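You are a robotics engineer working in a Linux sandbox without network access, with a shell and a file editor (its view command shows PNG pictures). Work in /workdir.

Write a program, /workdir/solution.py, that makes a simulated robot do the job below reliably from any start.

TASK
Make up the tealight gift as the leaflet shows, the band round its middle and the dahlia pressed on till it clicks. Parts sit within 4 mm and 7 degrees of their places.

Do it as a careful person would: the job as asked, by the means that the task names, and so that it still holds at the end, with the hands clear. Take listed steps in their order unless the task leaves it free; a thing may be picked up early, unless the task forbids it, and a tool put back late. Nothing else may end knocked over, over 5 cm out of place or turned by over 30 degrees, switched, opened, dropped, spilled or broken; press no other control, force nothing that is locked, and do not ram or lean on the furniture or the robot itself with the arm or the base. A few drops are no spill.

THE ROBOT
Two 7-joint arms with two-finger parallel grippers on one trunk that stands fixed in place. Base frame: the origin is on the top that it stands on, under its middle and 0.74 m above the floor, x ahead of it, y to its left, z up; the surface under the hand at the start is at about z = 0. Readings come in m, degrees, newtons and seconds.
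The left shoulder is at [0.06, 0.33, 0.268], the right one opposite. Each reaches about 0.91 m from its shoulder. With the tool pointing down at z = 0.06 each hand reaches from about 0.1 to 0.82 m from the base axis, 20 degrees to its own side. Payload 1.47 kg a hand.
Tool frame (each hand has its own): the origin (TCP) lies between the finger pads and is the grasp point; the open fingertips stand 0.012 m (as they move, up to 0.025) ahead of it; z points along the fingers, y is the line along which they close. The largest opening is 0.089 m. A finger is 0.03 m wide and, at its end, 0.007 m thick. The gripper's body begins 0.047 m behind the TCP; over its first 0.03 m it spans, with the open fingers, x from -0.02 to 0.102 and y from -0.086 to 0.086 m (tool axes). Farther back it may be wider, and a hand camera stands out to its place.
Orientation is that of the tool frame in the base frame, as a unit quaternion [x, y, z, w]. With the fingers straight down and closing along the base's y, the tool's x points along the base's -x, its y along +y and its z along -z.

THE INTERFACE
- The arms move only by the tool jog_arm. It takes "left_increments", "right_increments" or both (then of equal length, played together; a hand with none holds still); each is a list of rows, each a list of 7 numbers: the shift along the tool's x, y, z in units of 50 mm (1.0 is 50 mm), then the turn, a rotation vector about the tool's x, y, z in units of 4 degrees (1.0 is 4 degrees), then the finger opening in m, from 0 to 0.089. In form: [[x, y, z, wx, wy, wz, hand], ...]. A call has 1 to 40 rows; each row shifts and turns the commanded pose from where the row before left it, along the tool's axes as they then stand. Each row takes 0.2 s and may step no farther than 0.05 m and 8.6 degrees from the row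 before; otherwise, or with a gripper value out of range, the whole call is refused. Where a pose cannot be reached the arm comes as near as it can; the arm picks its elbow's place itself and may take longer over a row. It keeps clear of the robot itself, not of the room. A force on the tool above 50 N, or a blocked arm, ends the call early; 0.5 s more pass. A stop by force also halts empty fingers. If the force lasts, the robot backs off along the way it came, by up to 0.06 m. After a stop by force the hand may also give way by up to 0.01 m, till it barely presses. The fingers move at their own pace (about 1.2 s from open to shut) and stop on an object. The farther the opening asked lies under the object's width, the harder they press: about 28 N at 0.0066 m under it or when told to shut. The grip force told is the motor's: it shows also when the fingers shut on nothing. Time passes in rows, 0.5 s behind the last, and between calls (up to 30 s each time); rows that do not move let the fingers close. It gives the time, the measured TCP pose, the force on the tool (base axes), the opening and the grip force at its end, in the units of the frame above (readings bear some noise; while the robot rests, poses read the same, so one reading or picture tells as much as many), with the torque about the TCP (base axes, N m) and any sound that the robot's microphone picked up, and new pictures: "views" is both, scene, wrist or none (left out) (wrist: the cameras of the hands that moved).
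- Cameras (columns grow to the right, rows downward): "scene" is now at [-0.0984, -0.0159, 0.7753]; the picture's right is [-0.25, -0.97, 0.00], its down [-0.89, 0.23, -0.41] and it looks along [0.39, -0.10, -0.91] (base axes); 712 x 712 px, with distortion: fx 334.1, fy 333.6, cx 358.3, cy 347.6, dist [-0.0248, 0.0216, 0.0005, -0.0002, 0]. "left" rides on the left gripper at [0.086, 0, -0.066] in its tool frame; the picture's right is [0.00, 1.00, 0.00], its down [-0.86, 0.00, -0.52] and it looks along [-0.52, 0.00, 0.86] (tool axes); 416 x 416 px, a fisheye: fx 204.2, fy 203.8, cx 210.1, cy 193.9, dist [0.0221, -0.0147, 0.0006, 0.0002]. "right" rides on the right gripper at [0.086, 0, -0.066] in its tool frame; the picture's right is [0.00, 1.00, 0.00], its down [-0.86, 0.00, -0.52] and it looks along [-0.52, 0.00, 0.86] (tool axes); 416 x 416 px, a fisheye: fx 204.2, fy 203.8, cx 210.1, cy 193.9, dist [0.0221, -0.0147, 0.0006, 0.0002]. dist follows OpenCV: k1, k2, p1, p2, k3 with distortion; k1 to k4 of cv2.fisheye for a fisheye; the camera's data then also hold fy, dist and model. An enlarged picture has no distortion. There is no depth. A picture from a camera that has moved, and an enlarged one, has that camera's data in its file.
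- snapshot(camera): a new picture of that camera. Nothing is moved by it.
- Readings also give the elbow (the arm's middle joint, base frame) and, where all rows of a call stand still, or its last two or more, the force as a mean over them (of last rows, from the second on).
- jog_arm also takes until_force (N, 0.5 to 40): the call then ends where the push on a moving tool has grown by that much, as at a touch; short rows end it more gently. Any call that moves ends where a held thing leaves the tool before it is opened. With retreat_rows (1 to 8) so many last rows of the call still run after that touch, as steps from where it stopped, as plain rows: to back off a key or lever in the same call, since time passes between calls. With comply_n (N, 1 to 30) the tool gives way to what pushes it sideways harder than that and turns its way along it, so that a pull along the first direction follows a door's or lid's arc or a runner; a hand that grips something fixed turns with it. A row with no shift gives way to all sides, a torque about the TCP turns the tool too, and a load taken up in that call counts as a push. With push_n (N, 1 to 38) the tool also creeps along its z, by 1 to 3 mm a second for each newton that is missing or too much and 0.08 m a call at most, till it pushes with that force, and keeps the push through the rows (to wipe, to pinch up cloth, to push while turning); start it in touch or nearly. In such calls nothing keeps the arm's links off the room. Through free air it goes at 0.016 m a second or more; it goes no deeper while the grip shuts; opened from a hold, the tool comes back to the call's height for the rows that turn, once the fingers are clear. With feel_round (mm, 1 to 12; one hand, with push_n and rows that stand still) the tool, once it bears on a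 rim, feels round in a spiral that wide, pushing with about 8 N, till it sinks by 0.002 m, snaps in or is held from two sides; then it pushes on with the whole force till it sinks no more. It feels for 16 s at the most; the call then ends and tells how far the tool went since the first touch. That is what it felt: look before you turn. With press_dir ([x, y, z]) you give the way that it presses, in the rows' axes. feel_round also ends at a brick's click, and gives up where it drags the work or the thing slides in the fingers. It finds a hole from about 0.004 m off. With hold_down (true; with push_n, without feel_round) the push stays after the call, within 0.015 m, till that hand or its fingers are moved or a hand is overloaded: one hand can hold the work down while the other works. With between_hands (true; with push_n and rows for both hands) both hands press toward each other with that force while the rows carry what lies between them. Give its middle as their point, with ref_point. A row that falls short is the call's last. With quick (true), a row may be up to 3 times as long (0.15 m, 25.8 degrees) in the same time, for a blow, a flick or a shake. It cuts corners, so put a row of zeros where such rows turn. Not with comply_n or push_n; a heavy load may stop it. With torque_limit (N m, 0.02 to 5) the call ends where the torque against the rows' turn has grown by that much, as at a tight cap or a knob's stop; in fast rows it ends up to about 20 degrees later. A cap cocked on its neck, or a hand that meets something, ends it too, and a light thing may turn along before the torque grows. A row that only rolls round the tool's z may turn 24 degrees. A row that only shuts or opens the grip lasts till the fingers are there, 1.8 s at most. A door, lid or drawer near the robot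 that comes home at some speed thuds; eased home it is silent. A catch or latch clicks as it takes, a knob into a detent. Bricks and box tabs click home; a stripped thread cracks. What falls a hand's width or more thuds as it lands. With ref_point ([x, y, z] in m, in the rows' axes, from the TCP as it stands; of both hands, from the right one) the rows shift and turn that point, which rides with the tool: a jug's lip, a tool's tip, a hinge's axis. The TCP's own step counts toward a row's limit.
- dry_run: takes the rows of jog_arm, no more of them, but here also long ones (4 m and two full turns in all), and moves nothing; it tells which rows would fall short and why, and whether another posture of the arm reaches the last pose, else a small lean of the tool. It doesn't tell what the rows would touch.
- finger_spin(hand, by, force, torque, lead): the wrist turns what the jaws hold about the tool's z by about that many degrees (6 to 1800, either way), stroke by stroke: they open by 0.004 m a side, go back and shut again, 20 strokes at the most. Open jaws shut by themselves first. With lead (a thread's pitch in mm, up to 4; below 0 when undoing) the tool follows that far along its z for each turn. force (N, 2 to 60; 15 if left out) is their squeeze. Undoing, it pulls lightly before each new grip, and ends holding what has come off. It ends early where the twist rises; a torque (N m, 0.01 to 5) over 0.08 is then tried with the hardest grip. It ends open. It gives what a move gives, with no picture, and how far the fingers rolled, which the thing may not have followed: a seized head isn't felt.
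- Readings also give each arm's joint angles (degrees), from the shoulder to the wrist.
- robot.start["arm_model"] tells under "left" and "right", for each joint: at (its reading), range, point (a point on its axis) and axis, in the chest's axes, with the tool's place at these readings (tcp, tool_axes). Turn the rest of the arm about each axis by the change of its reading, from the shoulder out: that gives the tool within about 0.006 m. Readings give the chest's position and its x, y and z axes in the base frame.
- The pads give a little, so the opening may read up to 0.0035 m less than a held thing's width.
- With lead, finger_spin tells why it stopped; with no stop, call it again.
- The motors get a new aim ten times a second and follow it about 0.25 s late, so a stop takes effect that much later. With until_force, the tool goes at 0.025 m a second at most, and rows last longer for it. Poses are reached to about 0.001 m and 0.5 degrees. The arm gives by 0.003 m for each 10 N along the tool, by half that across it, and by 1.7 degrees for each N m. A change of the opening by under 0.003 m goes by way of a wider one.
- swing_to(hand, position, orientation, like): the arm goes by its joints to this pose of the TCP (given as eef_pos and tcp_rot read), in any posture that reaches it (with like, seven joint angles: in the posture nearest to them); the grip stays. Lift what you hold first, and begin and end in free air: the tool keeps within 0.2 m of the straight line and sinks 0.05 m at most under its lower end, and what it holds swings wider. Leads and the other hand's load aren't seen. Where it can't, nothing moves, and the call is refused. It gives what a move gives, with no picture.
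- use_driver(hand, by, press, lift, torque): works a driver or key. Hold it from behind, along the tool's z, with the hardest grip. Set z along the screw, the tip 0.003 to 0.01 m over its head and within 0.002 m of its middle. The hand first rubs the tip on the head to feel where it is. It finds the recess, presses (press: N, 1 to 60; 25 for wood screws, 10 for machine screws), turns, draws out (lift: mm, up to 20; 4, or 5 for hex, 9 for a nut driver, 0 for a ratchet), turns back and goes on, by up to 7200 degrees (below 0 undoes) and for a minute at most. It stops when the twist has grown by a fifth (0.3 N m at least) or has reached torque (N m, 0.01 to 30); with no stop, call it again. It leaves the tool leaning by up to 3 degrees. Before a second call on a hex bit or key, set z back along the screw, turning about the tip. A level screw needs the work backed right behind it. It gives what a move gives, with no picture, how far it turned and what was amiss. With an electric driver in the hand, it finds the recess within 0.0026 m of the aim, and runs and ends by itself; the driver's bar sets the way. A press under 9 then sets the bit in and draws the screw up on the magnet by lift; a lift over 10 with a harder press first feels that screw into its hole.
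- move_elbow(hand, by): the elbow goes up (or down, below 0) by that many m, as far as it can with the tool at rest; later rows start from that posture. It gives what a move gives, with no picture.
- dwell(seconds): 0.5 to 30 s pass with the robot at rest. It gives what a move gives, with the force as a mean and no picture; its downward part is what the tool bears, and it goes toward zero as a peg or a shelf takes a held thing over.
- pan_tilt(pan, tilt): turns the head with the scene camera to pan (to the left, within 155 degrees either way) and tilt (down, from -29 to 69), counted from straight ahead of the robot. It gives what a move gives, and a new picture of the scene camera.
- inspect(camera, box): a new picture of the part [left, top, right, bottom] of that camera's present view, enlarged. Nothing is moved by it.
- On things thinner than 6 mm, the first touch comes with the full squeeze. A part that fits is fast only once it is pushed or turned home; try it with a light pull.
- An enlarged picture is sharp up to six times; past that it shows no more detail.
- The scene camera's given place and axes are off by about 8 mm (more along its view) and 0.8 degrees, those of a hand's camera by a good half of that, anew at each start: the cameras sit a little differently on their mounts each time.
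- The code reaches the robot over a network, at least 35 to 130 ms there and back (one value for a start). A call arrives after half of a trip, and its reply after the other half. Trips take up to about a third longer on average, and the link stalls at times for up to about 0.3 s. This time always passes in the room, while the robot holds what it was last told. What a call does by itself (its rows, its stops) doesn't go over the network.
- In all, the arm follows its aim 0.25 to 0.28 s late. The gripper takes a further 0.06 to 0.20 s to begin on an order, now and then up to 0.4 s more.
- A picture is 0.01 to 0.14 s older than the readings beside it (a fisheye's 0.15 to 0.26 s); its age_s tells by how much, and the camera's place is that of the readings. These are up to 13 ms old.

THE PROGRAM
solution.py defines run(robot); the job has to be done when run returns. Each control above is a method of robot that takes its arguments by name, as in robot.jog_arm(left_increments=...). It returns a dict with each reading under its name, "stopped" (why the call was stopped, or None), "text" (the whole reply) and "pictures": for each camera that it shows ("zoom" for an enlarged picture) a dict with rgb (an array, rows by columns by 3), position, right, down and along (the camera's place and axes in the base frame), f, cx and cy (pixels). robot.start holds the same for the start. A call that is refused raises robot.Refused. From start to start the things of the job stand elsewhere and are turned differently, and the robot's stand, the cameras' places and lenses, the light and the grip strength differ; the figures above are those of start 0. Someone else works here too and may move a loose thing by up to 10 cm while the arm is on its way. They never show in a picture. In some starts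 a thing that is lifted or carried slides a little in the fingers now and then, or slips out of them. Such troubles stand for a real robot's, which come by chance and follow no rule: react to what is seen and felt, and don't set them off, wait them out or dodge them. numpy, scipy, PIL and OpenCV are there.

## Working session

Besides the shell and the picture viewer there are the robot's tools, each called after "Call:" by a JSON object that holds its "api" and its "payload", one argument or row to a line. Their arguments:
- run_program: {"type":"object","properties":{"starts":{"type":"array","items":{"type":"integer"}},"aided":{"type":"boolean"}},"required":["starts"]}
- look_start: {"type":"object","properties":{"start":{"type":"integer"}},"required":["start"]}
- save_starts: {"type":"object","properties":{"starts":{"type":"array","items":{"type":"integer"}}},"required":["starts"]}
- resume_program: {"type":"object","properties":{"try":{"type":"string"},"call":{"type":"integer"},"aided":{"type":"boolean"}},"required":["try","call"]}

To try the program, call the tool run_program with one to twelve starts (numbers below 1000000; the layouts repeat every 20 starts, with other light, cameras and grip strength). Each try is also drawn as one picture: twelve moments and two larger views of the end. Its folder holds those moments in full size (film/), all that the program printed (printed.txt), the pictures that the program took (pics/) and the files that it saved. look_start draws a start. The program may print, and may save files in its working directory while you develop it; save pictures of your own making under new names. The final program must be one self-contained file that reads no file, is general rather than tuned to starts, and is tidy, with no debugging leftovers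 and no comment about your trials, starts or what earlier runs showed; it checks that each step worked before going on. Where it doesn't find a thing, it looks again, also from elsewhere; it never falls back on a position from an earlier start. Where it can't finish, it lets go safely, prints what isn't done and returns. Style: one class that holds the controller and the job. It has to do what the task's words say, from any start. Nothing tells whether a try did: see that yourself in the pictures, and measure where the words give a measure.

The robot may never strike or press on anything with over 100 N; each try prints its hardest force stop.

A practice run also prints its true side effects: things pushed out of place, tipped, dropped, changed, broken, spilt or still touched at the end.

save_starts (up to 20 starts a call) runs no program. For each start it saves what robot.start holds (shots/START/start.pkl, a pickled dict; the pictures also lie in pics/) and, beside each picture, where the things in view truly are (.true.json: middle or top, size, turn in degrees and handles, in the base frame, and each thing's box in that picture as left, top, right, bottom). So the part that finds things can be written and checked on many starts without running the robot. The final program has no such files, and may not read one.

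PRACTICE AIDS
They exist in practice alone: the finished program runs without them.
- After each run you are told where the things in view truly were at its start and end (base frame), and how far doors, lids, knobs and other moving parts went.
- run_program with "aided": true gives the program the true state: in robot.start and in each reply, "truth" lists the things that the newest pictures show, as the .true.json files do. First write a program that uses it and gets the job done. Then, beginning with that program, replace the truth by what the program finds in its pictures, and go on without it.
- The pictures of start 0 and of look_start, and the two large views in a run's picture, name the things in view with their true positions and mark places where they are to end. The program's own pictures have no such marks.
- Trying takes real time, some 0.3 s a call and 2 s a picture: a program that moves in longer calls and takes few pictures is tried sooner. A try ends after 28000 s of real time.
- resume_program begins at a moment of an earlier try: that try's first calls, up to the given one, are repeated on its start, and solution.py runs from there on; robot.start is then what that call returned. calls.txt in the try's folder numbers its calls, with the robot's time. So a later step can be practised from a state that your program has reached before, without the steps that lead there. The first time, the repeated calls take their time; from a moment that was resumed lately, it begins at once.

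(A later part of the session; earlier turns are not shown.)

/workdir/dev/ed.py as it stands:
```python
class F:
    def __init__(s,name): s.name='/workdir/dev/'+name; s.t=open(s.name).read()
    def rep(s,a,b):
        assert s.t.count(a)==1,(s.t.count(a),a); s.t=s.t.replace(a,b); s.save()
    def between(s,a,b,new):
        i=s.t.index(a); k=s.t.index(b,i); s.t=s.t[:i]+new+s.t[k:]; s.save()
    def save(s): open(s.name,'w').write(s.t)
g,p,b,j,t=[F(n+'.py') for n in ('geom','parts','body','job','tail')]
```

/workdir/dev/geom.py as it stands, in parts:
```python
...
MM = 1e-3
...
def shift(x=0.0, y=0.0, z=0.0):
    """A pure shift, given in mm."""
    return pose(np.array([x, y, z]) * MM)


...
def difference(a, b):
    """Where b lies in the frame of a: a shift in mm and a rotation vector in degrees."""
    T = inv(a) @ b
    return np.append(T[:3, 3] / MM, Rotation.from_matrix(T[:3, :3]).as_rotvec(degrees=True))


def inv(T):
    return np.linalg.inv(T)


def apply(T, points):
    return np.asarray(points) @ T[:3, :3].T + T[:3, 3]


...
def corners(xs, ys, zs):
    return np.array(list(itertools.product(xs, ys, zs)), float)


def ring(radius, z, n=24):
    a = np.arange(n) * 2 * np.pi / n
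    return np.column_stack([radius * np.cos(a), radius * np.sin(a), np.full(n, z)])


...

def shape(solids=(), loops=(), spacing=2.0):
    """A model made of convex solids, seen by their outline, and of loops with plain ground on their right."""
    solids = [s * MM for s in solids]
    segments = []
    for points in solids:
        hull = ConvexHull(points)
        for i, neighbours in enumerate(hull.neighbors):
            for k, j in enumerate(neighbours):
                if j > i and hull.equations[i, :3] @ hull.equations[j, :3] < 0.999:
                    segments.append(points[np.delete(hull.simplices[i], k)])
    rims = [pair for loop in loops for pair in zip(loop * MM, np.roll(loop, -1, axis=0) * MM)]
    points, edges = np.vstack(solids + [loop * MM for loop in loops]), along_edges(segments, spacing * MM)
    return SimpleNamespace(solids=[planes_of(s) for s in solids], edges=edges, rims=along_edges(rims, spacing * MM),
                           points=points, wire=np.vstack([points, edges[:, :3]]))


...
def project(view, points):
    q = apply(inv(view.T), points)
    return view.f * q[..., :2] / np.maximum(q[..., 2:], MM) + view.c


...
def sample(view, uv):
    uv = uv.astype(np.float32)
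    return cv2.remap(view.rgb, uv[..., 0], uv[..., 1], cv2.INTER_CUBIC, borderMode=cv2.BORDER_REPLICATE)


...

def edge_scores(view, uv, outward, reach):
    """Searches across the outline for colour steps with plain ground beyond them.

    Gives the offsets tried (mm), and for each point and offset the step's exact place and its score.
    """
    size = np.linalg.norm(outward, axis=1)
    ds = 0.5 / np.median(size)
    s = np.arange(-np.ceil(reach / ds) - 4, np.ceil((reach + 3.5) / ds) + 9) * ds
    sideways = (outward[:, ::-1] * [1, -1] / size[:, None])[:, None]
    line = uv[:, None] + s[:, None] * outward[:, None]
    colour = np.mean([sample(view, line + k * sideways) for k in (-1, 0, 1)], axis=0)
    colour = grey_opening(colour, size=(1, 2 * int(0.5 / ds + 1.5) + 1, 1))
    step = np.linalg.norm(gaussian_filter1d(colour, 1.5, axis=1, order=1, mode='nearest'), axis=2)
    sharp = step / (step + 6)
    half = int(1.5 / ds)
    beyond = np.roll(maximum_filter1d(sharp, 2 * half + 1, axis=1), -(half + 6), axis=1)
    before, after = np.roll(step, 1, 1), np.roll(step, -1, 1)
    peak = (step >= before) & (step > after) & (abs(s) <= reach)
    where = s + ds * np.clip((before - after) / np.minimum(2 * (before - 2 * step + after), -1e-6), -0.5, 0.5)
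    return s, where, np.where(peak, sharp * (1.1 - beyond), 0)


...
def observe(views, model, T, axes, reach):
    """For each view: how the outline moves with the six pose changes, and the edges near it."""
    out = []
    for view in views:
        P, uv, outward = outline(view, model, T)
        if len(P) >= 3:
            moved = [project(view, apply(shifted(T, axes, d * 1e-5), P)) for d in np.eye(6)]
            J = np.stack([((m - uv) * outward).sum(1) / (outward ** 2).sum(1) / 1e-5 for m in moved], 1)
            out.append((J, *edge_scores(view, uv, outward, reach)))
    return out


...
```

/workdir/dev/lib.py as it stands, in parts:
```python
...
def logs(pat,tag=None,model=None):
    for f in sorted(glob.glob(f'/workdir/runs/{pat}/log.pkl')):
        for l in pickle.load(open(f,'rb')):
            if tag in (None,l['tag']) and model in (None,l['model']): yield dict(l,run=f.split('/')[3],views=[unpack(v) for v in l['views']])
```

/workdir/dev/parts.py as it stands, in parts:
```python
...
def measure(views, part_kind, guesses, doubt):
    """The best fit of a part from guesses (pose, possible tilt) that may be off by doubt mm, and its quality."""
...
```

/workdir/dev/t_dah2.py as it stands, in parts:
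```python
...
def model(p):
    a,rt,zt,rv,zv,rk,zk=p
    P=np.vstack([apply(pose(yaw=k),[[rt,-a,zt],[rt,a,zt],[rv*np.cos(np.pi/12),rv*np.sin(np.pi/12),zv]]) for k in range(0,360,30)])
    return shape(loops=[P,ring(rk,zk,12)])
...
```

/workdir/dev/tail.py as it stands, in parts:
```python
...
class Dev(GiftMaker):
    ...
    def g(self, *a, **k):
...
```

View /workdir/pics/m.png

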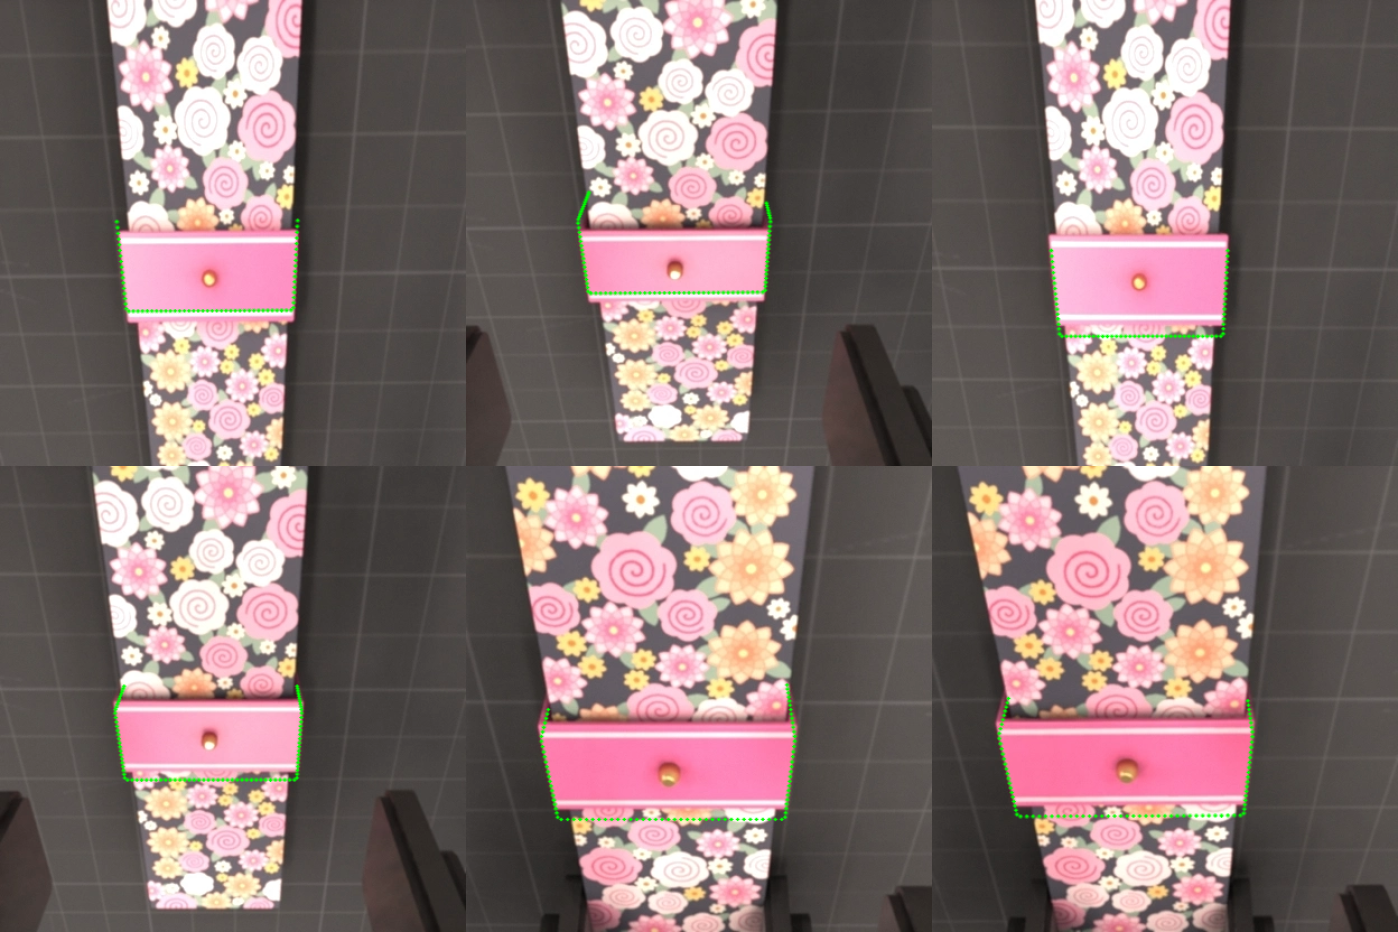

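```bash
cd /workdir; cat > dev/t_band.py <<'E'
exec(open('/workdir/dev/lib.py').read())
L=[l for l in logs('025_*','look','band') if l['q']>0.93]
ims=[]
for l in L[:8]:
    v=l['views'][0]; T=l['T']
    xs=np.arange(-16,16.01,0.1); ys=np.arange(-32,32.01,0.1)
    P=np.stack(np.meshgrid(xs,ys,[25.8],indexing='ij'),-1)[:,:,0]*MM
    im=sample(v,project(v,apply(T,P))); ims.append(np.clip(im,0,255))
    prof=im[:,(abs(ys)>6)&(abs(ys)<22),1].mean(1); g=np.gradient(gaussian_filter1d(prof,1))
    f=lambda a,b,s: xs[(xs>a)&(xs<b)][np.argmax(s*g[(xs>a)&(xs<b)])]
    print(l['run'],l['n'],round(l['q'],2),np.round([f(-12.2,-10,1),f(-11,-8,-1),f(8,11,1),f(10,12.2,-1)],1), apply(inv(T),v.T[:3,3])*1e3)
Image.fromarray(np.vstack([np.hstack(ims[i:i+2]) for i in range(0,len(ims)-1,2)]).astype(np.uint8)).save('/workdir/pics/m.png')
E
python3 dev/t_band.py
```

```text
025_start20 275 1.0 [-11.4  -9.6   9.7  11.4] [-58.48   8.31 182.87]
025_start20 314 0.94 [-11.2  -9.6  10.   11.5] [-102.55    8.29  134.91]
025_start22 298 1.0 [-11.2  -9.7  10.   11.3] [-90.34   3.5  156.54]
025_start22 320 0.99 [-11.   -9.8  10.1  11.4] [-89.73   1.76 157.64]
025_start22 364 0.98 [-11.   -9.6  10.1  11.6] [-105.53    2.16  139.26]
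025_start22 422 0.94 [-11.4 -10.1   9.7  10.9] [ 77.76  34.22 132.7 ]
025_start24 254 0.98 [-11.2  -9.8   9.9  11.3] [-24.01  -4.26 197.44]
025_start24 297 0.98 [-11.   -9.6  10.2  11.6] [-102.6    -4.81  135.57]
```

View /workdir/pics/m.png

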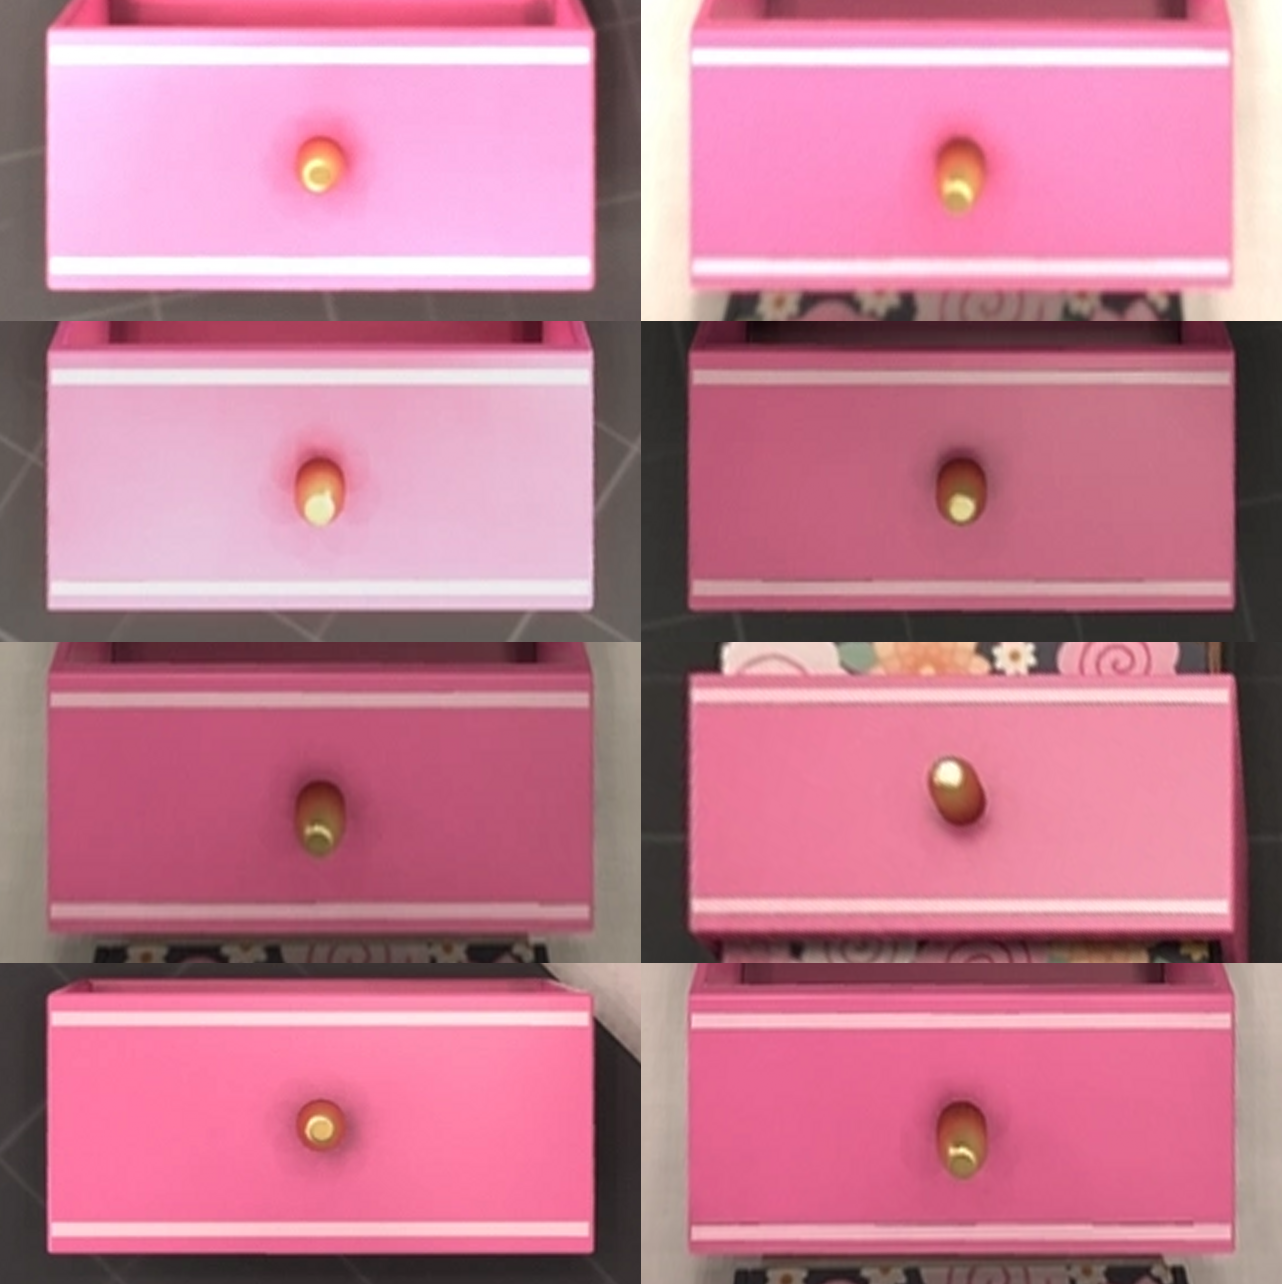

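```bash
cd /workdir; cat > dev/t_band2.py <<'E'
exec(open('/workdir/dev/lib.py').read())
L=[l for l in logs('02[345]_*',None,'band') if l['tag'] in('look','pose')]
R=corners((-9.8,9.8),(-27.3,27.3),(25.8,))[[0,2,3,1]]
M={'s':shape(loops=[R],spacing=1.5),'s+stud':shape([np.vstack([ring(2.5,25.8,12),ring(2.4,28,12),ring(1.4,30,12)])],loops=[R],spacing=1.5)}
rng=np.random.default_rng(0)
for l in L:
    out=[]
    for k,m in M.items():
        K=SimpleNamespace(outlines=[m],period=180)
        r=[measure(l['views'],K,[(l['T']@shift(dx,rng.uniform(-2,2)),0)],6) for dx in (-3,3)]
        out.append(' '.join(f"{difference(l['T'],T)[[0,1,5]].round(1)} {q:.2f}" for T,q in r))
    print(l['run'][:3],l['run'][9:],l['n'],l['tag'][0],f"{l['q']:.2f}",' | '.join(out))
E
python3 dev/t_band2.py
```

```text
023 14 294 p 0.85 [-3.2  0.   0. ] 0.46 [ 3.3  0.  -0. ] 0.50 | [-3.2  0.   0. ] 0.44 [ 3.3  0.  -0. ] 0.48
023 14 297 l 1.00 [3.1 0.  0. ] 0.48 [3.1 0.  0. ] 0.48 | [3.1 0.  0. ] 0.47 [3.1 0.  0. ] 0.47
023 14 318 p 1.00 [-3.1  0.  -0. ] 0.48 [-3.1  0.  -0. ] 0.48 | [-3.1  0.  -0. ] 0.45 [-3.1  0.  -0. ] 0.45
023 14 321 l 0.99 [ 3.1 -0.   0. ] 0.46 [ 3.1 -0.   0. ] 0.46 | [ 3.1 -0.   0. ] 0.43 [ 3.1 -0.   0. ] 0.43
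023 14 342 p 0.97 [-3.2 -0.  -0. ] 0.44 [-3.2 -0.  -0. ] 0.44 | [-3.2 -0.  -0. ] 0.41 [-3.2 -0.  -0. ] 0.41
023 14 368 l 0.93 [-4.1  0.  -0.1] 0.49 [3.2 0.  0. ] 0.36 | [-4.1  0.  -0. ] 0.45 [-4.1  0.  -0.1] 0.46
023 14 435 p 0.78 [-3.5  0.   0.2] 0.51 [ 7.8 -0.   0.3] 0.27 | [-3.5  0.   0.2] 0.49 [-3.5  0.   0.2] 0.49
023 14 438 l 0.82 [-3.8  0.   0. ] 0.50 [ 7.9 -0.   0.1] 0.42 | [-3.8  0.   0. ] 0.47 [ 7.9 -0.   0.1] 0.40
023 14 455 p 1.00 [3.1 0.  0.1] 0.48 [3.1 0.  0.1] 0.48 | [3.1 0.  0.1] 0.45 [3.1 0.  0.1] 0.45
023 14 458 l 1.00 [ 3.1  0.  -0. ] 0.46 [ 3.1  0.  -0. ] 0.46 | [ 3.1  0.  -0. ] 0.43 [ 3.1  0.  -0. ] 0.43
023 14 474 p 0.94 [3.1 0.  0.1] 0.46 [3.1 0.  0.1] 0.46 | [3.1 0.  0.1] 0.44 [3.1 0.  0.1] 0.44
023 14 498 p 1.00 [-3.8  0.1  0. ] 0.46 [3.2 0.  0. ] 0.48 | [-3.8  0.1  0. ] 0.43 [3.2 0.  0. ] 0.45
023 14 529 l 0.94 [-4.1  0.  -0. ] 0.50 [ 3.1 -0.  -0. ] 0.38 | [-4.1  0.  -0. ] 0.48 [-4.1  0.  -0. ] 0.48
023 14 556 p 0.98 [-3.4 -0.  -0. ] 0.50 [ 3.2 -0.   0.1] 0.46 | [-3.4 -0.  -0. ] 0.48 [ 3.2 -0.   0.1] 0.44
023 14 584 l 0.98 [-4.1  0.  -0. ] 0.50 [ 3.2 -0.   0.1] 0.45 | [-4.1  0.  -0. ] 0.47 [ 3.2 -0.   0.1] 0.41
023 14 612 p 0.44 [-4.9  3.4  0. ] 0.32 [-4.9  3.4  0. ] 0.32 | [-4.9  0.   0. ] 0.36 [-4.9  3.3  0. ] 0.29
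023 14 615 p 0.41 [-3.1  0.1 -0. ] 0.41 [-3.1  0.1 -0. ] 0.42 | [-3.1  0.1 -0. ] 0.38 [-3.1  3.3 -0. ] 0.28
023 14 619 l 0.34 [-1.2  0.1  0.7] 0.54 [-1.2  0.1  0.7] 0.54 | [-1.2  0.2  0.7] 0.40 [-1.2  0.2  0.7] 0.42
023 14 632 p 0.96 [-6.6 -0.  -0.1] 0.50 [-3.1 -0.  -0.1] 0.44 | [-0.1 -0.  -0. ] 0.56 [-0.1 -0.  -0. ] 0.56
023 14 666 l 0.95 [-4.2  0.  -0.1] 0.52 [ 3.2  0.  -0. ] 0.38 | [-4.1  0.  -0.1] 0.48 [-4.1  0.  -0.1] 0.48
023 14 695 p 0.91 [-3.2  0.  -0. ] 0.48 [-3.2  0.  -0. ] 0.48 | [-3.2 -0.  -0. ] 0.44 [-3.2 -0.  -0. ] 0.44
023 14 719 p 0.91 [-3.2 -0.  -0.1] 0.50 [-3.2 -0.  -0.1] 0.50 | [-3.2 -0.  -0.1] 0.46 [-3.2 -0.  -0.1] 0.46
023 14 743 p 0.92 [-3.2  0.  -0. ] 0.49 [-3.2  0.  -0. ] 0.49 | [-3.2 -0.  -0. ] 0.46 [-3.2 -0.  -0. ] 0.46
023 14 767 p 0.80 [-3.2 -0.   0. ] 0.49 [-3.2 -0.   0. ] 0.49 | [-3.2 -0.   0. ] 0.46 [-3.2 -0.   0. ] 0.46
023 14 791 p 0.98 [0.  0.  0.1] 0.54 [-3.3  0.   0. ] 0.49 | [0.  0.1 0.1] 0.58 [-3.3  0.   0. ] 0.47
023 14 822 l 0.95 [-4.1  0.  -0.1] 0.51 [-4.1 -0.  -0. ] 0.51 | [-4.1  0.  -0.1] 0.47 [-4.1  0.  -0.1] 0.47
023 14 851 p 0.33 [-4.8 -0.  -0. ] 0.37 [-4.8 -0.  -0. ] 0.38 | [-4.8 -0.   0. ] 0.32 [-4.8 -0.  -0. ] 0.32
023 14 854 p 0.29 [-3.1 -3.2 -0.1] 0.31 [-3.1  0.  -0. ] 0.35 | [-3.1 -3.2 -0.1] 0.26 [-3.1 -6.7 -0.1] 0.28
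023 14 866 p 0.34 [-4.7 -0.1 -0.1] 0.37 [-4.7 -0.1 -0.1] 0.37 | [-4.7  6.3 -0.1] 0.32 [-4.7 -0.1 -0. ] 0.36
023 14 869 p 0.31 [-3.1  0.   0. ] 0.35 [-3.1 -3.4  0. ] 0.30 | [-3.1  0.   0. ] 0.33 [-3.1 -3.4  0. ] 0.31
023 20 279 p 1.00 [ 3.4  0.1 -0. ] 0.49 [ 3.4  0.1 -0. ] 0.49 | [ 3.4  0.1 -0. ] 0.45 [ 3.4  0.1 -0. ] 0.45
023 20 282 l 1.00 [ 3.2 -0.  -0. ] 0.48 [ 3.2 -0.  -0. ] 0.48 | [ 3.2 -0.  -0. ] 0.47 [ 3.2 -0.  -0. ] 0.47
023 20 299 p 0.92 [ 0.  0. -0.] 0.66 [ 0.  0. -0.] 0.66 | [ 0.  0. -0.] 0.68 [ 0.  0. -0.] 0.68
023 20 328 l 0.96 [-4.1  0.  -0.1] 0.50 [-4.1  0.  -0.1] 0.51 | [-4.1  0.  -0.1] 0.48 [ 0.4 -0.   0. ] 0.58
023 20 356 p 0.80 [-3.2 -0.  -0.1] 0.47 [-3.2 -0.  -0.1] 0.47 | [-3.2 -0.  -0.1] 0.46 [-3.2 -0.  -0.1] 0.46
024 14 265 p 1.00 [ 3.2 -0.  -0. ] 0.50 [ 3.2 -0.  -0. ] 0.50 | [ 3.2 -0.  -0. ] 0.48 [ 3.2 -0.  -0. ] 0.48
024 14 268 l 1.00 [3.1 0.  0. ] 0.48 [3.1 0.  0. ] 0.48 | [3.1 0.  0. ] 0.46 [3.1 0.  0. ] 0.46
024 14 288 p 0.99 [3.1 0.  0. ] 0.47 [3.1 0.  0. ] 0.47 | [3.1 0.  0. ] 0.44 [3.1 0.  0. ] 0.44
024 14 317 l 0.93 [-4.  0.  0.] 0.53 [3.3 0.  0.1] 0.34 | [-4.  0.  0.] 0.49 [-4.   0.   0.1] 0.49
024 14 360 p 0.92 [ 3.2 -0.  -0. ] 0.41 [ 3.2 -0.  -0. ] 0.41 | [0.1 0.  0. ] 0.41 [0.1 0.  0. ] 0.41
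024 14 394 l 0.91 [ 3.2 -0.   0. ] 0.45 [3.2 0.  0. ] 0.45 | [ 0.2 -0.  -0. ] 0.24 [ 0.3 -0.   0. ] 0.23
024 20 249 p 1.00 [ 3.3  0.  -0.1] 0.49 [ 3.3  0.  -0.1] 0.49 | [ 3.3 -0.  -0.1] 0.45 [ 3.3 -0.  -0.1] 0.45
024 20 252 l 1.00 [ 3.2  0.  -0. ] 0.48 [ 3.2  0.  -0. ] 0.48 | [ 3.2  0.  -0. ] 0.46 [ 3.2  0.  -0. ] 0.46
024 20 269 p 0.94 [ 3.2  0.  -0.1] 0.45 [ 0.1  0.  -0. ] 0.65 | [ 0.1  0.  -0. ] 0.67 [ 0.1  0.  -0. ] 0.67
024 20 303 l 0.96 [-4.1  0.  -0.1] 0.49 [-4.1 -0.  -0.1] 0.49 | [-4.1 -0.  -0.2] 0.45 [ 0.4 -0.  -0. ] 0.56
025 20 272 p 0.99 [ 3.3  0.  -0. ] 0.49 [ 3.4  0.  -0. ] 0.49 | [ 3.4  0.  -0. ] 0.46 [ 3.4  0.  -0. ] 0.46
025 20 275 l 1.00 [ 3.2  0.  -0. ] 0.48 [ 3.2  0.  -0. ] 0.48 | [ 3.2  0.  -0. ] 0.46 [ 3.2  0.  -0. ] 0.46
025 20 291 p 0.88 [ 3.2 -0.  -0.1] 0.44 [ 3.2 -0.  -0.1] 0.44 | [-0. -0. -0.] 0.66 [-0. -0. -0.] 0.66
025 20 314 l 0.94 [-4.2  0.  -0.2] 0.49 [-4.2  0.  -0.2] 0.49 | [-4.2  0.  -0.2] 0.46 [ 0.3  0.  -0.1] 0.57
025 20 372 p 0.56 [-3.3  0.   0.1] 0.47 [-3.3  0.   0.1] 0.46 | [-3.4  0.   0. ] 0.51 [-3.4  0.   0. ] 0.52
025 20 393 l 0.79 [0.2 0.  0.1] 0.57 [0.2 0.  0. ] 0.56 | [0.2 0.  0.1] 0.60 [0.2 0.  0. ] 0.60
025 20 420 p 0.65 [ 3.5 -0.  -0. ] 0.45 [ 3.5 -0.  -0. ] 0.45 | [ 3.4  0.  -0.1] 0.50 [ 3.4  0.  -0. ] 0.50
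025 20 442 l 0.75 [-3.4 -0.   0. ] 0.57 [-3.4 -0.  -0. ] 0.57 | [-3.7 -0.   0. ] 0.59 [ 7.8 -0.   0.3] 0.23
025 20 469 l 0.75 [-3.5 -0.   0.2] 0.56 [-3.5 -0.   0.1] 0.57 | [-3.5 -0.   0.1] 0.60 [-3.5 -0.   0.1] 0.60
025 20 497 l 0.67 [ 0.1  0.  -0. ] 0.56 [ 0.1  0.  -0. ] 0.56 | [ 0.1  0.  -0. ] 0.60 [ 0.1  0.  -0. ] 0.60
025 20 522 p 0.63 [3.4 0.  0. ] 0.44 [3.5 0.  0.2] 0.43 | [3.4 0.  0. ] 0.49 [3.4 0.  0.1] 0.48
025 20 545 l 0.68 [-3.7  0.   0. ] 0.52 [-3.4  0.   0.1] 0.52 | [-3.7  0.   0. ] 0.56 [-3.7  0.  -0.1] 0.56
025 20 571 p 0.63 [3.5 0.  0. ] 0.41 [6.7 0.  0. ] 0.38 | [3.5 0.  0. ] 0.47 [3.5 0.  0.1] 0.47
025 20 593 l 0.86 [ 0.4 -0.  -0.7] 0.48 [ 0.6 -0.   0. ] 0.51 | [ 0.2  0.  -0.1] 0.55 [ 0.2  0.  -0.1] 0.54
025 20 623 p 0.67 [-1.4  0.   0. ] 0.47 [-1.4  0.   0. ] 0.47 | [-1.4  0.   0. ] 0.51 [-1.4  0.   0. ] 0.51
025 20 654 l 0.85 [-0.3 -0.  -0.3] 0.39 [-0.4 -0.  -0.3] 0.40 | [-0.3 -0.  -0.4] 0.45 [-0.3 -0.  -0.2] 0.46
025 22 295 p 0.92 [ 3.2 -0.  -0. ] 0.50 [ 3.2 -0.  -0. ] 0.50 | [ 3.2 -0.  -0. ] 0.46 [ 3.2 -0.  -0. ] 0.46
025 22 298 l 1.00 [ 3.1 -0.  -0. ] 0.46 [ 3.1 -0.  -0. ] 0.46 | [ 3.1 -0.  -0. ] 0.43 [ 3.1 -0.  -0. ] 0.43
025 22 317 p 0.99 [ 3.2 -0.  -0.1] 0.49 [ 3.2 -0.  -0.1] 0.49 | [ 3.2 -0.  -0.1] 0.45 [ 3.2 -0.  -0.1] 0.45
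025 22 320 l 0.99 [3.1 0.  0. ] 0.46 [3.1 0.  0. ] 0.46 | [3.1 0.  0. ] 0.42 [3.1 0.  0. ] 0.42
025 22 337 p 1.00 [-3.2 -0.   0.1] 0.47 [-3.2 -0.   0.1] 0.47 | [-3.2 -0.   0.1] 0.43 [-3.2 -0.   0.1] 0.43
025 22 364 l 0.98 [-4.1  0.  -0. ] 0.52 [3.2 0.  0.1] 0.38 | [-4.1  0.  -0. ] 0.48 [ 7.3 -0.  -0.1] 0.34
025 22 392 p 0.86 [0.3 0.  0.1] 0.35 [3.1 0.  0. ] 0.43 | [ 0.2  0.  -0. ] 0.40 [ 0.2  0.  -0. ] 0.40
025 22 422 l 0.94 [ 3.1  0.1 -0. ] 0.43 [ 3.1  0.1 -0. ] 0.43 | [ 0.1  0.1 -0.7] 0.30 [ 0.1  0.1 -0.7] 0.31
025 24 251 p 0.97 [-3.2 -0.  -0. ] 0.45 [-3.2 -0.  -0. ] 0.45 | [-3.2 -0.  -0. ] 0.43 [-3.2 -0.  -0. ] 0.43
025 24 254 l 0.98 [ 3.2  0.  -0. ] 0.49 [ 3.2  0.  -0. ] 0.49 | [ 3.2  0.  -0. ] 0.46 [ 3.2  0.  -0. ] 0.46
025 24 273 p 0.99 [3.2 0.  0. ] 0.46 [3.2 0.  0. ] 0.46 | [0.2 0.  0.1] 0.56 [0.2 0.  0.1] 0.56
025 24 297 l 0.98 [-4.1  0.   0. ] 0.54 [3.2 0.  0.1] 0.37 | [-4.1  0.   0. ] 0.50 [7.3 0.  0.2] 0.33
025 24 330 p 0.84 [ 3.1 -0.   0.1] 0.39 [ 3.2 -0.   0.1] 0.39 | [ 0.  -0.  -0.1] 0.40 [ 0.1  0.  -0.1] 0.40
025 29 289 p 0.87 [ 3.3 -0.   0. ] 0.48 [ 3.3 -0.   0. ] 0.48 | [ 3.3 -0.   0. ] 0.45 [ 3.3 -0.   0. ] 0.45
025 29 292 l 1.00 [ 3.1  0.  -0. ] 0.47 [ 3.1  0.  -0. ] 0.47 | [ 3.1  0.  -0. ] 0.42 [ 3.1  0.  -0. ] 0.42
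025 29 313 p 0.98 [ 3.  -0.  -0.2] 0.46 [ 3.  -0.  -0.2] 0.48 | [ 3.1 -0.  -0.2] 0.44 [ 3.1 -0.  -0.2] 0.44
025 29 338 l 0.96 [-3.1  0.   0. ] 0.51 [-3.1  0.   0. ] 0.51 | [-3.1  0.   0. ] 0.49 [-3.1  0.   0. ] 0.49
025 29 375 p 0.67 [ 3.4  0.  -0. ] 0.55 [ 3.5  0.  -0.1] 0.53 | [ 3.4  0.  -0. ] 0.56 [ 3.4  0.  -0. ] 0.56
025 29 398 l 0.94 [-5.4 -0.   0.3] 0.40 [-3.2 -0.   0. ] 0.42 | [ 0.2 -0.   0.3] 0.47 [ 0.2 -0.   0.3] 0.47
025 29 424 p 0.73 [-0.1  0.   0.1] 0.54 [-0.1  0.   0.1] 0.54 | [-0.2  0.   0.1] 0.59 [-0.2  0.   0.1] 0.59
025 29 456 l 0.93 [-3.1 -0.  -0. ] 0.44 [-3.1 -0.  -0. ] 0.45 | [-3.1 -0.  -0. ] 0.42 [-3.1 -0.  -0. ] 0.42
025 33 317 p 1.00 [-3.2 -0.  -0.1] 0.49 [-3.2 -0.  -0.1] 0.49 | [-3.2 -0.  -0.1] 0.46 [-3.2 -0.  -0.1] 0.46
025 33 318 l 1.00 [ 3.1  0.  -0. ] 0.47 [ 3.1  0.  -0. ] 0.47 | [ 3.1  0.  -0. ] 0.44 [ 3.1  0.  -0. ] 0.44
025 33 338 p 0.92 [-3.2 -0.1  0. ] 0.46 [-3.2 -0.1  0. ] 0.46 | [-3.2 -0.1  0. ] 0.42 [-3.2 -0.1  0. ] 0.42
025 33 361 l 0.95 [-4.1 -0.1  0.1] 0.55 [ 3.2 -0.   0. ] 0.42 | [-4.1 -0.1  0. ] 0.50 [-4.1 -0.1  0. ] 0.50
025 33 401 p 0.74 [-0.1  0.  -0. ] 0.54 [-0.1  0.  -0. ] 0.53 | [-0.1 -0.  -0. ] 0.61 [-0.1 -0.  -0. ] 0.61
025 33 428 l 0.83 [ 0.1  0.  -0.1] 0.52 [ 0.1  0.  -0.1] 0.52 | [ 0.1  0.  -0.1] 0.55 [ 0.1  0.  -0.1] 0.55
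025 37 279 p 0.82 [-1.6  0.  -0.1] 0.48 [2.4 0.  1.9] 0.41 | [-1.6 -0.  -0.1] 0.44 [ 2.3 -0.   1.9] 0.34
025 37 282 l 0.98 [ 3.  -0.   0.1] 0.63 [ 3.  -0.   0.1] 0.63 | [ 3.  -0.   0.1] 0.64 [ 3.  -0.   0.1] 0.65
025 37 299 p 0.99 [-3.3  0.1  0. ] 0.49 [-3.3  0.1  0. ] 0.49 | [-3.3  0.1  0. ] 0.46 [-3.3  0.1  0. ] 0.46
025 37 304 l 1.00 [ 8.6 -0.  -0.2] 0.47 [ 3.3 -0.  -0.1] 0.47 | [-3.6 -0.   0.1] 0.50 [3.3 0.  0. ] 0.47
025 37 322 p 0.88 [-3.3 -0.   0. ] 0.54 [-3.3 -0.   0. ] 0.54 | [-3.3 -0.   0. ] 0.51 [-3.3 -0.   0. ] 0.51
025 37 328 l 0.98 [ 3.4 -0.  -0. ] 0.56 [ 3.4 -0.  -0. ] 0.56 | [-3.4  0.  -0. ] 0.48 [ 3.4 -0.  -0. ] 0.53
025 37 346 p 0.10 [-4.1 -1.7 -0.3] 0.18 [ 7.4 -1.6 -0.4] 0.05 | [-4.1 -1.7 -0.3] 0.17 [ 7.4 -1.5 -0.3] 0.05
025 37 349 p 0.22 [-6.  -0.1 -0.4] 0.22 [3.8 0.8 0.5] 0.20 | [3.8 0.7 0.1] 0.19 [3.8 0.8 0.5] 0.19
025 37 361 p 1.00 [ 3.2  0.  -0. ] 0.49 [ 3.2  0.  -0. ] 0.49 | [ 3.2  0.  -0. ] 0.46 [ 3.2  0.  -0. ] 0.46
025 37 364 l 1.00 [ 3.1 -0.  -0. ] 0.51 [ 3.1 -0.  -0. ] 0.51 | [ 3.1 -0.  -0. ] 0.47 [ 3.1 -0.  -0. ] 0.47
025 37 379 p 0.91 [ 3.2  0.  -0.1] 0.48 [ 3.2  0.  -0.1] 0.48 | [ 3.2  0.  -0.1] 0.44 [ 3.2  0.  -0.1] 0.44
025 37 403 l 0.98 [-4.3  0.  -0.1] 0.55 [ 3.  0. -0.] 0.42 | [-4.3  0.  -0.1] 0.50 [-3.  0. -0.] 0.48
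025 37 441 p 0.90 [0.1 0.  0. ] 0.50 [0.1 0.  0. ] 0.50 | [-0.1 -0.   0. ] 0.52 [-0.1 -0.   0.1] 0.52
025 37 477 l 0.87 [-3.2  0.  -0. ] 0.41 [ 3.  -0.  -0.1] 0.22 | [-0.3 -0.  -0.1] 0.29 [-0.3 -0.  -0.2] 0.29
```

```bash
cd /workdir; cat > /tmp/e1.py <<'E'
exec(open('/workdir/dev/ed.py').read())
g.rep('''def shape(solids=(), loops=(), spacing=2.0):
    """A model made of convex solids, seen by their outline, and of loops with plain ground on their right."""''',
'''def shape(solids=(), loops=(), spacing=2.0, striped=False):
    """A model made of convex solids, seen by their outline, and of loops with plain ground on their right."""''')
g.rep('''                           points=points, wire=np.vstack([points, edges[:, :3]]))''','''                           points=points, wire=np.vstack([points, edges[:, :3]]), striped=striped)''')
g.rep('''def edge_scores(view, uv, outward, reach):
    """Searches across the outline for colour steps with plain ground beyond them.
''','''def edge_scores(view, uv, outward, reach, striped):
    """Searches across the outline for colour steps with plain ground beyond them; thin lines count only if striped.
''')
g.rep('''    colour = grey_opening(colour, size=(1, 2 * int(0.5 / ds + 1.5) + 1, 1))
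''','''    if not striped:
        colour = grey_opening(colour, size=(1, 2 * int(0.5 / ds + 1.5) + 1, 1))
''')
g.rep("edge_scores(view, uv, outward, reach)))","edge_scores(view, uv, outward, reach, model.striped)))")
E
python3 /tmp/e1.py; cat > dev/t_band2.py <<'E'
exec(open('/workdir/dev/lib.py').read())
L=[l for l in logs('02[45]_*',None,'band') if l['tag'] in('look','pose')]
R=corners((-9.7,9.7),(-27.3,27.3),(25.8,))[[0,2,3,1]]
STUD=np.vstack([ring(2.5,25.8,12),ring(2.4,28,12),ring(1.4,30,12)])
M={'s':shape(loops=[R],spacing=1.5,striped=True),'s+stud':shape([STUD],loops=[R],spacing=1.5,striped=True)}
rng=np.random.default_rng(0)
for k,m in M.items():
  Q=[];E=[]
  for l in L:
    K=SimpleNamespace(outlines=[m],period=180)
    r=[measure(l['views'],K,[(l['T']@shift(dx,rng.uniform(-2,2)),0)],6) for dx in (-2,2)]
    d=np.array([difference(l['T'],T)[[0,1,5]] for T,q in r]); q=min(q for T,q in r)
    if abs(d).max()>0.6 or q<0.6: print(' ',l['run'][:3],l['run'][9:],l['n'],l['tag'][0],f"{l['q']:.2f}",' '.join(f"{x.round(1)} {y[1]:.2f}" for x,y in zip(d,r)))
    else: Q.append(q);E.append(d[0])
  print(k,len(Q),np.percentile(Q,[0,10,50]),np.std(E,0),np.mean(E,0))
E
python3 dev/t_band2.py
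```

```text
  024 14 265 p 1.00 [ 3.3 -0.  -0. ] 0.50 [ 3.3 -0.  -0. ] 0.50
  024 14 268 l 1.00 [3.2 0.  0.1] 0.48 [3.2 0.  0.1] 0.48
  024 14 288 p 0.99 [3.1 0.  0.1] 0.48 [3.1 0.  0.2] 0.48
  024 14 317 l 0.93 [-4.1  0.  -0. ] 0.52 [-4.1  0.  -0. ] 0.52
  024 14 360 p 0.92 [ 0. -0.  0.] 0.54 [ 0. -0.  0.] 0.54
  024 14 394 l 0.91 [-0.3  0.   0.1] 0.51 [-0.3  0.   0.1] 0.51
  024 20 249 p 1.00 [ 3.4  0.  -0.1] 0.49 [ 3.4  0.  -0.1] 0.49
  024 20 252 l 1.00 [ 3.3  0.  -0. ] 0.48 [ 3.3  0.  -0. ] 0.48
  024 20 269 p 0.94 [ 3.3  0.  -0.1] 0.46 [ 3.3  0.  -0.1] 0.46
  024 20 303 l 0.96 [-4.2 -0.  -0.1] 0.48 [-4.2 -0.  -0.1] 0.48
  025 20 272 p 0.99 [3.5 0.  0. ] 0.49 [3.5 0.  0. ] 0.49
  025 20 275 l 1.00 [ 3.2  0.  -0. ] 0.48 [ 3.2  0.  -0. ] 0.48
  025 20 291 p 0.88 [ 3.3  0.  -0.1] 0.45 [ 3.3  0.  -0.1] 0.45
  025 20 314 l 0.94 [-4.3  0.  -0.2] 0.48 [-4.3  0.  -0.2] 0.48
  025 20 372 p 0.56 [-3.5  0.  -0. ] 0.56 [-3.5  0.  -0. ] 0.56
  025 20 420 p 0.65 [ 3.3 -0.  -0.1] 0.57 [ 3.3 -0.  -0.1] 0.57
  025 20 442 l 0.75 [-3.5 -0.  -0. ] 0.60 [-3.5 -0.  -0. ] 0.60
  025 20 469 l 0.75 [-3.4 -0.  -0. ] 0.61 [-3.4 -0.  -0. ] 0.61
  025 20 497 l 0.67 [ 0.1  0.  -0.1] 0.60 [ 0.1  0.  -0.1] 0.60
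  025 20 522 p 0.63 [3.4 0.  0. ] 0.56 [3.4 0.  0. ] 0.56
  025 20 545 l 0.68 [-3.5  0.  -0. ] 0.58 [-3.5  0.  -0. ] 0.58
  025 20 571 p 0.63 [3.4 0.  0. ] 0.55 [3.4 0.  0. ] 0.55
  025 20 593 l 0.86 [ 0.4 -0.  -0. ] 0.58 [ 0.4 -0.  -0. ] 0.58
  025 20 623 p 0.67 [-1.5  0.  -0. ] 0.57 [-1.5  0.  -0. ] 0.57
  025 20 654 l 0.85 [-0.4 -0.   0.1] 0.54 [-0.4 -0.   0.1] 0.54
  025 22 295 p 0.92 [ 3.3 -0.  -0. ] 0.48 [ 3.3 -0.  -0. ] 0.48
  025 22 298 l 1.00 [ 3.1 -0.  -0. ] 0.46 [ 3.1 -0.  -0. ] 0.46
  025 22 317 p 0.99 [ 3.2 -0.  -0.1] 0.48 [ 3.2 -0.  -0.1] 0.48
  025 22 320 l 0.99 [3.2 0.  0. ] 0.47 [3.2 0.  0. ] 0.47
  025 22 337 p 1.00 [-3.2 -0.   0.1] 0.47 [-3.2 -0.   0.1] 0.47
  025 22 364 l 0.98 [-4.2  0.  -0. ] 0.51 [-4.2  0.  -0. ] 0.51
  025 22 392 p 0.86 [0.  0.  0.1] 0.53 [ 3.2  0.  -0. ] 0.42
  025 22 422 l 0.94 [-0.2  0.1 -0.2] 0.53 [-0.2  0.1 -0.2] 0.53
  025 24 251 p 0.97 [-3.3 -0.  -0. ] 0.45 [-3.3 -0.  -0. ] 0.45
  025 24 254 l 0.98 [ 3.3  0.  -0. ] 0.49 [ 3.3  0.  -0. ] 0.49
  025 24 273 p 0.99 [3.2 0.  0. ] 0.47 [3.2 0.1 0. ] 0.47
  025 24 297 l 0.98 [-4.2  0.   0. ] 0.52 [-4.2  0.   0. ] 0.52
  025 24 330 p 0.84 [-0. -0.  0.] 0.53 [-0.1 -0.  -0.1] 0.53
  025 29 289 p 0.87 [ 3.4 -0.   0. ] 0.48 [ 3.4 -0.   0. ] 0.48
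  025 29 292 l 1.00 [ 3.2  0.  -0. ] 0.47 [ 3.2  0.  -0. ] 0.47
  025 29 313 p 0.98 [ 3.1 -0.  -0.2] 0.47 [ 3.1 -0.  -0.2] 0.47
  025 29 338 l 0.96 [-3.1  0.  -0. ] 0.52 [-3.1  0.  -0. ] 0.52
  025 29 375 p 0.67 [ 3.5  0.  -0. ] 0.60 [ 3.5  0.  -0. ] 0.60
  025 29 456 l 0.93 [ 0.3 -0.  -0. ] 0.57 [ 0.3 -0.  -0.1] 0.57
  025 33 317 p 1.00 [-3.3 -0.  -0.1] 0.49 [-3.3 -0.  -0.1] 0.49
  025 33 318 l 1.00 [ 3.1  0.  -0. ] 0.47 [ 3.1  0.  -0. ] 0.47
  025 33 338 p 0.92 [-3.3 -0.1  0. ] 0.46 [-3.3 -0.1  0. ] 0.46
  025 33 361 l 0.95 [-4.2 -0.1  0.1] 0.52 [-4.2 -0.1  0.1] 0.52
  025 33 428 l 0.83 [ 0.2  0.  -0. ] 0.57 [-3.3  0.   0. ] 0.46
  025 37 279 p 0.82 [-3.3 -0.  -0.1] 0.52 [-3.3 -0.  -0.1] 0.52
  025 37 282 l 0.98 [-3.3 -0.  -0. ] 0.53 [-3.3 -0.  -0. ] 0.53
  025 37 299 p 0.99 [-3.3  0.1  0. ] 0.50 [-3.3  0.1  0. ] 0.50
  025 37 304 l 1.00 [3.2 0.  0. ] 0.50 [3.2 0.  0. ] 0.50
  025 37 322 p 0.88 [-3.3  0.  -0. ] 0.55 [-3.3  0.  -0. ] 0.55
  025 37 328 l 0.98 [ 3.5 -0.  -0.1] 0.56 [ 3.5 -0.  -0.1] 0.56
  025 37 346 p 0.10 [-4.2  3.1 -0.3] 0.38 [ 7.3  3.  -0.4] 0.44
  025 37 349 p 0.22 [ 0.3 -0.  -0.2] 0.34 [ 0.3 -6.2 -0.2] 0.31
  025 37 361 p 1.00 [3.3 0.  0. ] 0.49 [3.3 0.  0. ] 0.49
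  025 37 364 l 1.00 [ 3.2 -0.  -0. ] 0.53 [ 3.2 -0.  -0. ] 0.53
  025 37 379 p 0.91 [ 3.3 -0.  -0. ] 0.48 [-3.6 -0.   0.6] 0.47
  025 37 403 l 0.98 [-4.4  0.  -0.1] 0.52 [-4.4  0.  -0.1] 0.52
  025 37 441 p 0.90 [-3.2  0.  -0. ] 0.41 [-3.2  0.  -0. ] 0.41
  025 37 477 l 0.87 [ 0.2  0.  -0.1] 0.56 [ 0.2  0.  -0.1] 0.56
s 4 [0.6  0.6  0.61] [0.27 0.01 0.09] [0.09 0.   0.03]
  024 14 265 p 1.00 [ 3.3 -0.  -0. ] 0.48 [ 3.3 -0.  -0. ] 0.48
  024 14 268 l 1.00 [3.2 0.  0. ] 0.47 [3.2 0.  0. ] 0.47
  024 14 288 p 0.99 [3.1 0.  0.1] 0.45 [3.1 0.  0.2] 0.45
  024 14 317 l 0.93 [0.3 0.  0. ] 0.59 [0.3 0.  0. ] 0.59
  024 14 360 p 0.92 [-0.  0.  0.] 0.58 [-0.  0.  0.] 0.58
  024 14 394 l 0.91 [-0.3 -0.   0. ] 0.53 [-0.3 -0.   0. ] 0.53
  024 20 249 p 1.00 [ 3.4 -0.  -0.1] 0.45 [ 3.4 -0.  -0.1] 0.45
  024 20 252 l 1.00 [ 3.3  0.  -0. ] 0.47 [ 3.3  0.  -0. ] 0.47
  024 20 303 l 0.96 [-4.2 -0.  -0.1] 0.43 [-4.2 -0.  -0.1] 0.44
  025 20 272 p 0.99 [3.5 0.  0. ] 0.46 [3.5 0.  0. ] 0.46
  025 20 275 l 1.00 [ 3.2  0.  -0. ] 0.47 [ 3.2  0.  -0. ] 0.47
  025 20 291 p 0.88 [ 3.3 -0.  -0.1] 0.43 [-0.  -0.  -0.1] 0.66
  025 20 372 p 0.56 [-3.5  0.  -0. ] 0.60 [-3.5  0.  -0. ] 0.60
  025 20 420 p 0.65 [ 3.3 -0.  -0.1] 0.60 [ 3.3 -0.  -0.1] 0.60
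  025 20 442 l 0.75 [-3.5 -0.  -0. ] 0.63 [-3.5 -0.  -0. ] 0.63
  025 20 469 l 0.75 [-3.5 -0.  -0.1] 0.64 [-3.5 -0.  -0.1] 0.64
  025 20 522 p 0.63 [3.4 0.  0. ] 0.60 [3.4 0.  0. ] 0.60
  025 20 545 l 0.68 [-3.5  0.  -0. ] 0.61 [-3.5  0.  -0. ] 0.61
  025 20 571 p 0.63 [3.4 0.  0. ] 0.59 [3.4 0.  0. ] 0.59
  025 20 623 p 0.67 [-1.5  0.  -0. ] 0.61 [-1.5  0.  -0. ] 0.61
  025 20 654 l 0.85 [-0.3 -0.   0.1] 0.57 [-0.3 -0.   0.1] 0.57
  025 22 295 p 0.92 [ 3.3 -0.  -0. ] 0.45 [ 3.3 -0.  -0. ] 0.45
  025 22 298 l 1.00 [ 3.1 -0.  -0. ] 0.43 [ 3.1 -0.  -0. ] 0.43
  025 22 317 p 0.99 [ 3.2 -0.  -0.1] 0.45 [ 3.2 -0.  -0.1] 0.45
  025 22 320 l 0.99 [3.2 0.  0. ] 0.43 [ 3.2 -0.   0. ] 0.43
  025 22 337 p 1.00 [-3.2 -0.   0.1] 0.43 [-1.7 -0.  -0. ] 0.43
  025 22 364 l 0.98 [-4.2  0.  -0. ] 0.46 [-4.2  0.  -0. ] 0.46
  025 22 392 p 0.86 [0.  0.  0.1] 0.55 [0.  0.  0.1] 0.55
  025 22 422 l 0.94 [-0.2  0.1 -0.2] 0.56 [-0.2  0.1 -0.3] 0.56
  025 24 251 p 0.97 [ 3.2 -0.1 -0.1] 0.38 [-3.3 -0.  -0. ] 0.42
  025 24 254 l 0.98 [ 3.3  0.  -0. ] 0.47 [ 3.3  0.  -0. ] 0.47
  025 24 273 p 0.99 [3.2 0.  0. ] 0.44 [3.2 0.  0. ] 0.44
  025 24 297 l 0.98 [0.3 0.  0. ] 0.59 [-4.2  0.   0. ] 0.48
  025 24 330 p 0.84 [-0.1  0.  -0. ] 0.57 [-0.1  0.  -0. ] 0.57
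  025 29 289 p 0.87 [ 3.4 -0.   0. ] 0.46 [ 3.4 -0.   0. ] 0.46
  025 29 292 l 1.00 [ 3.2  0.  -0. ] 0.43 [ 3.2  0.  -0. ] 0.43
  025 29 375 p 0.67 [ 3.4 -0.  -0. ] 0.64 [ 3.4 -0.  -0. ] 0.64
  025 29 456 l 0.93 [ 0.2 -0.  -0. ] 0.56 [ 0.3 -0.  -0. ] 0.56
  025 33 317 p 1.00 [-3.3 -0.  -0.1] 0.46 [-3.3 -0.  -0.1] 0.46
  025 33 318 l 1.00 [ 3.1  0.  -0. ] 0.45 [ 3.1  0.  -0. ] 0.45
  025 33 338 p 0.92 [-0.9 -0.1 -2.1] 0.41 [-0.2 -0.1  0. ] 0.63
  025 37 279 p 0.82 [-3.3 -0.  -0.1] 0.51 [-3.3 -0.  -0. ] 0.51
  025 37 282 l 0.98 [-3.3 -0.  -0. ] 0.48 [-3.3 -0.  -0. ] 0.48
  025 37 299 p 0.99 [-3.3  0.1  0. ] 0.47 [-3.3  0.1  0. ] 0.46
  025 37 304 l 1.00 [3.2 0.  0. ] 0.48 [3.2 0.  0. ] 0.48
  025 37 322 p 0.88 [-3.3  0.  -0. ] 0.52 [-3.3  0.  -0. ] 0.52
  025 37 328 l 0.98 [ 3.5 -0.  -0.1] 0.54 [ 3.5 -0.  -0.1] 0.54
  025 37 346 p 0.10 [-4.2  3.1 -0.3] 0.33 [ 7.3  3.  -0.4] 0.36
  025 37 349 p 0.22 [ 0.3 -0.  -0.2] 0.31 [ 0.3 -6.2 -0.1] 0.30
  025 37 361 p 1.00 [3.3 0.  0. ] 0.46 [3.3 0.  0. ] 0.46
  025 37 364 l 1.00 [ 3.2 -0.  -0. ] 0.50 [ 3.2 -0.  -0. ] 0.50
  025 37 477 l 0.87 [ 0.  -0.  -0.1] 0.59 [ 0.1 -0.  -0.1] 0.59
s+stud 15 [0.61 0.61 0.63] [0.18 0.02 0.06] [0.11 0.   0.01]
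```

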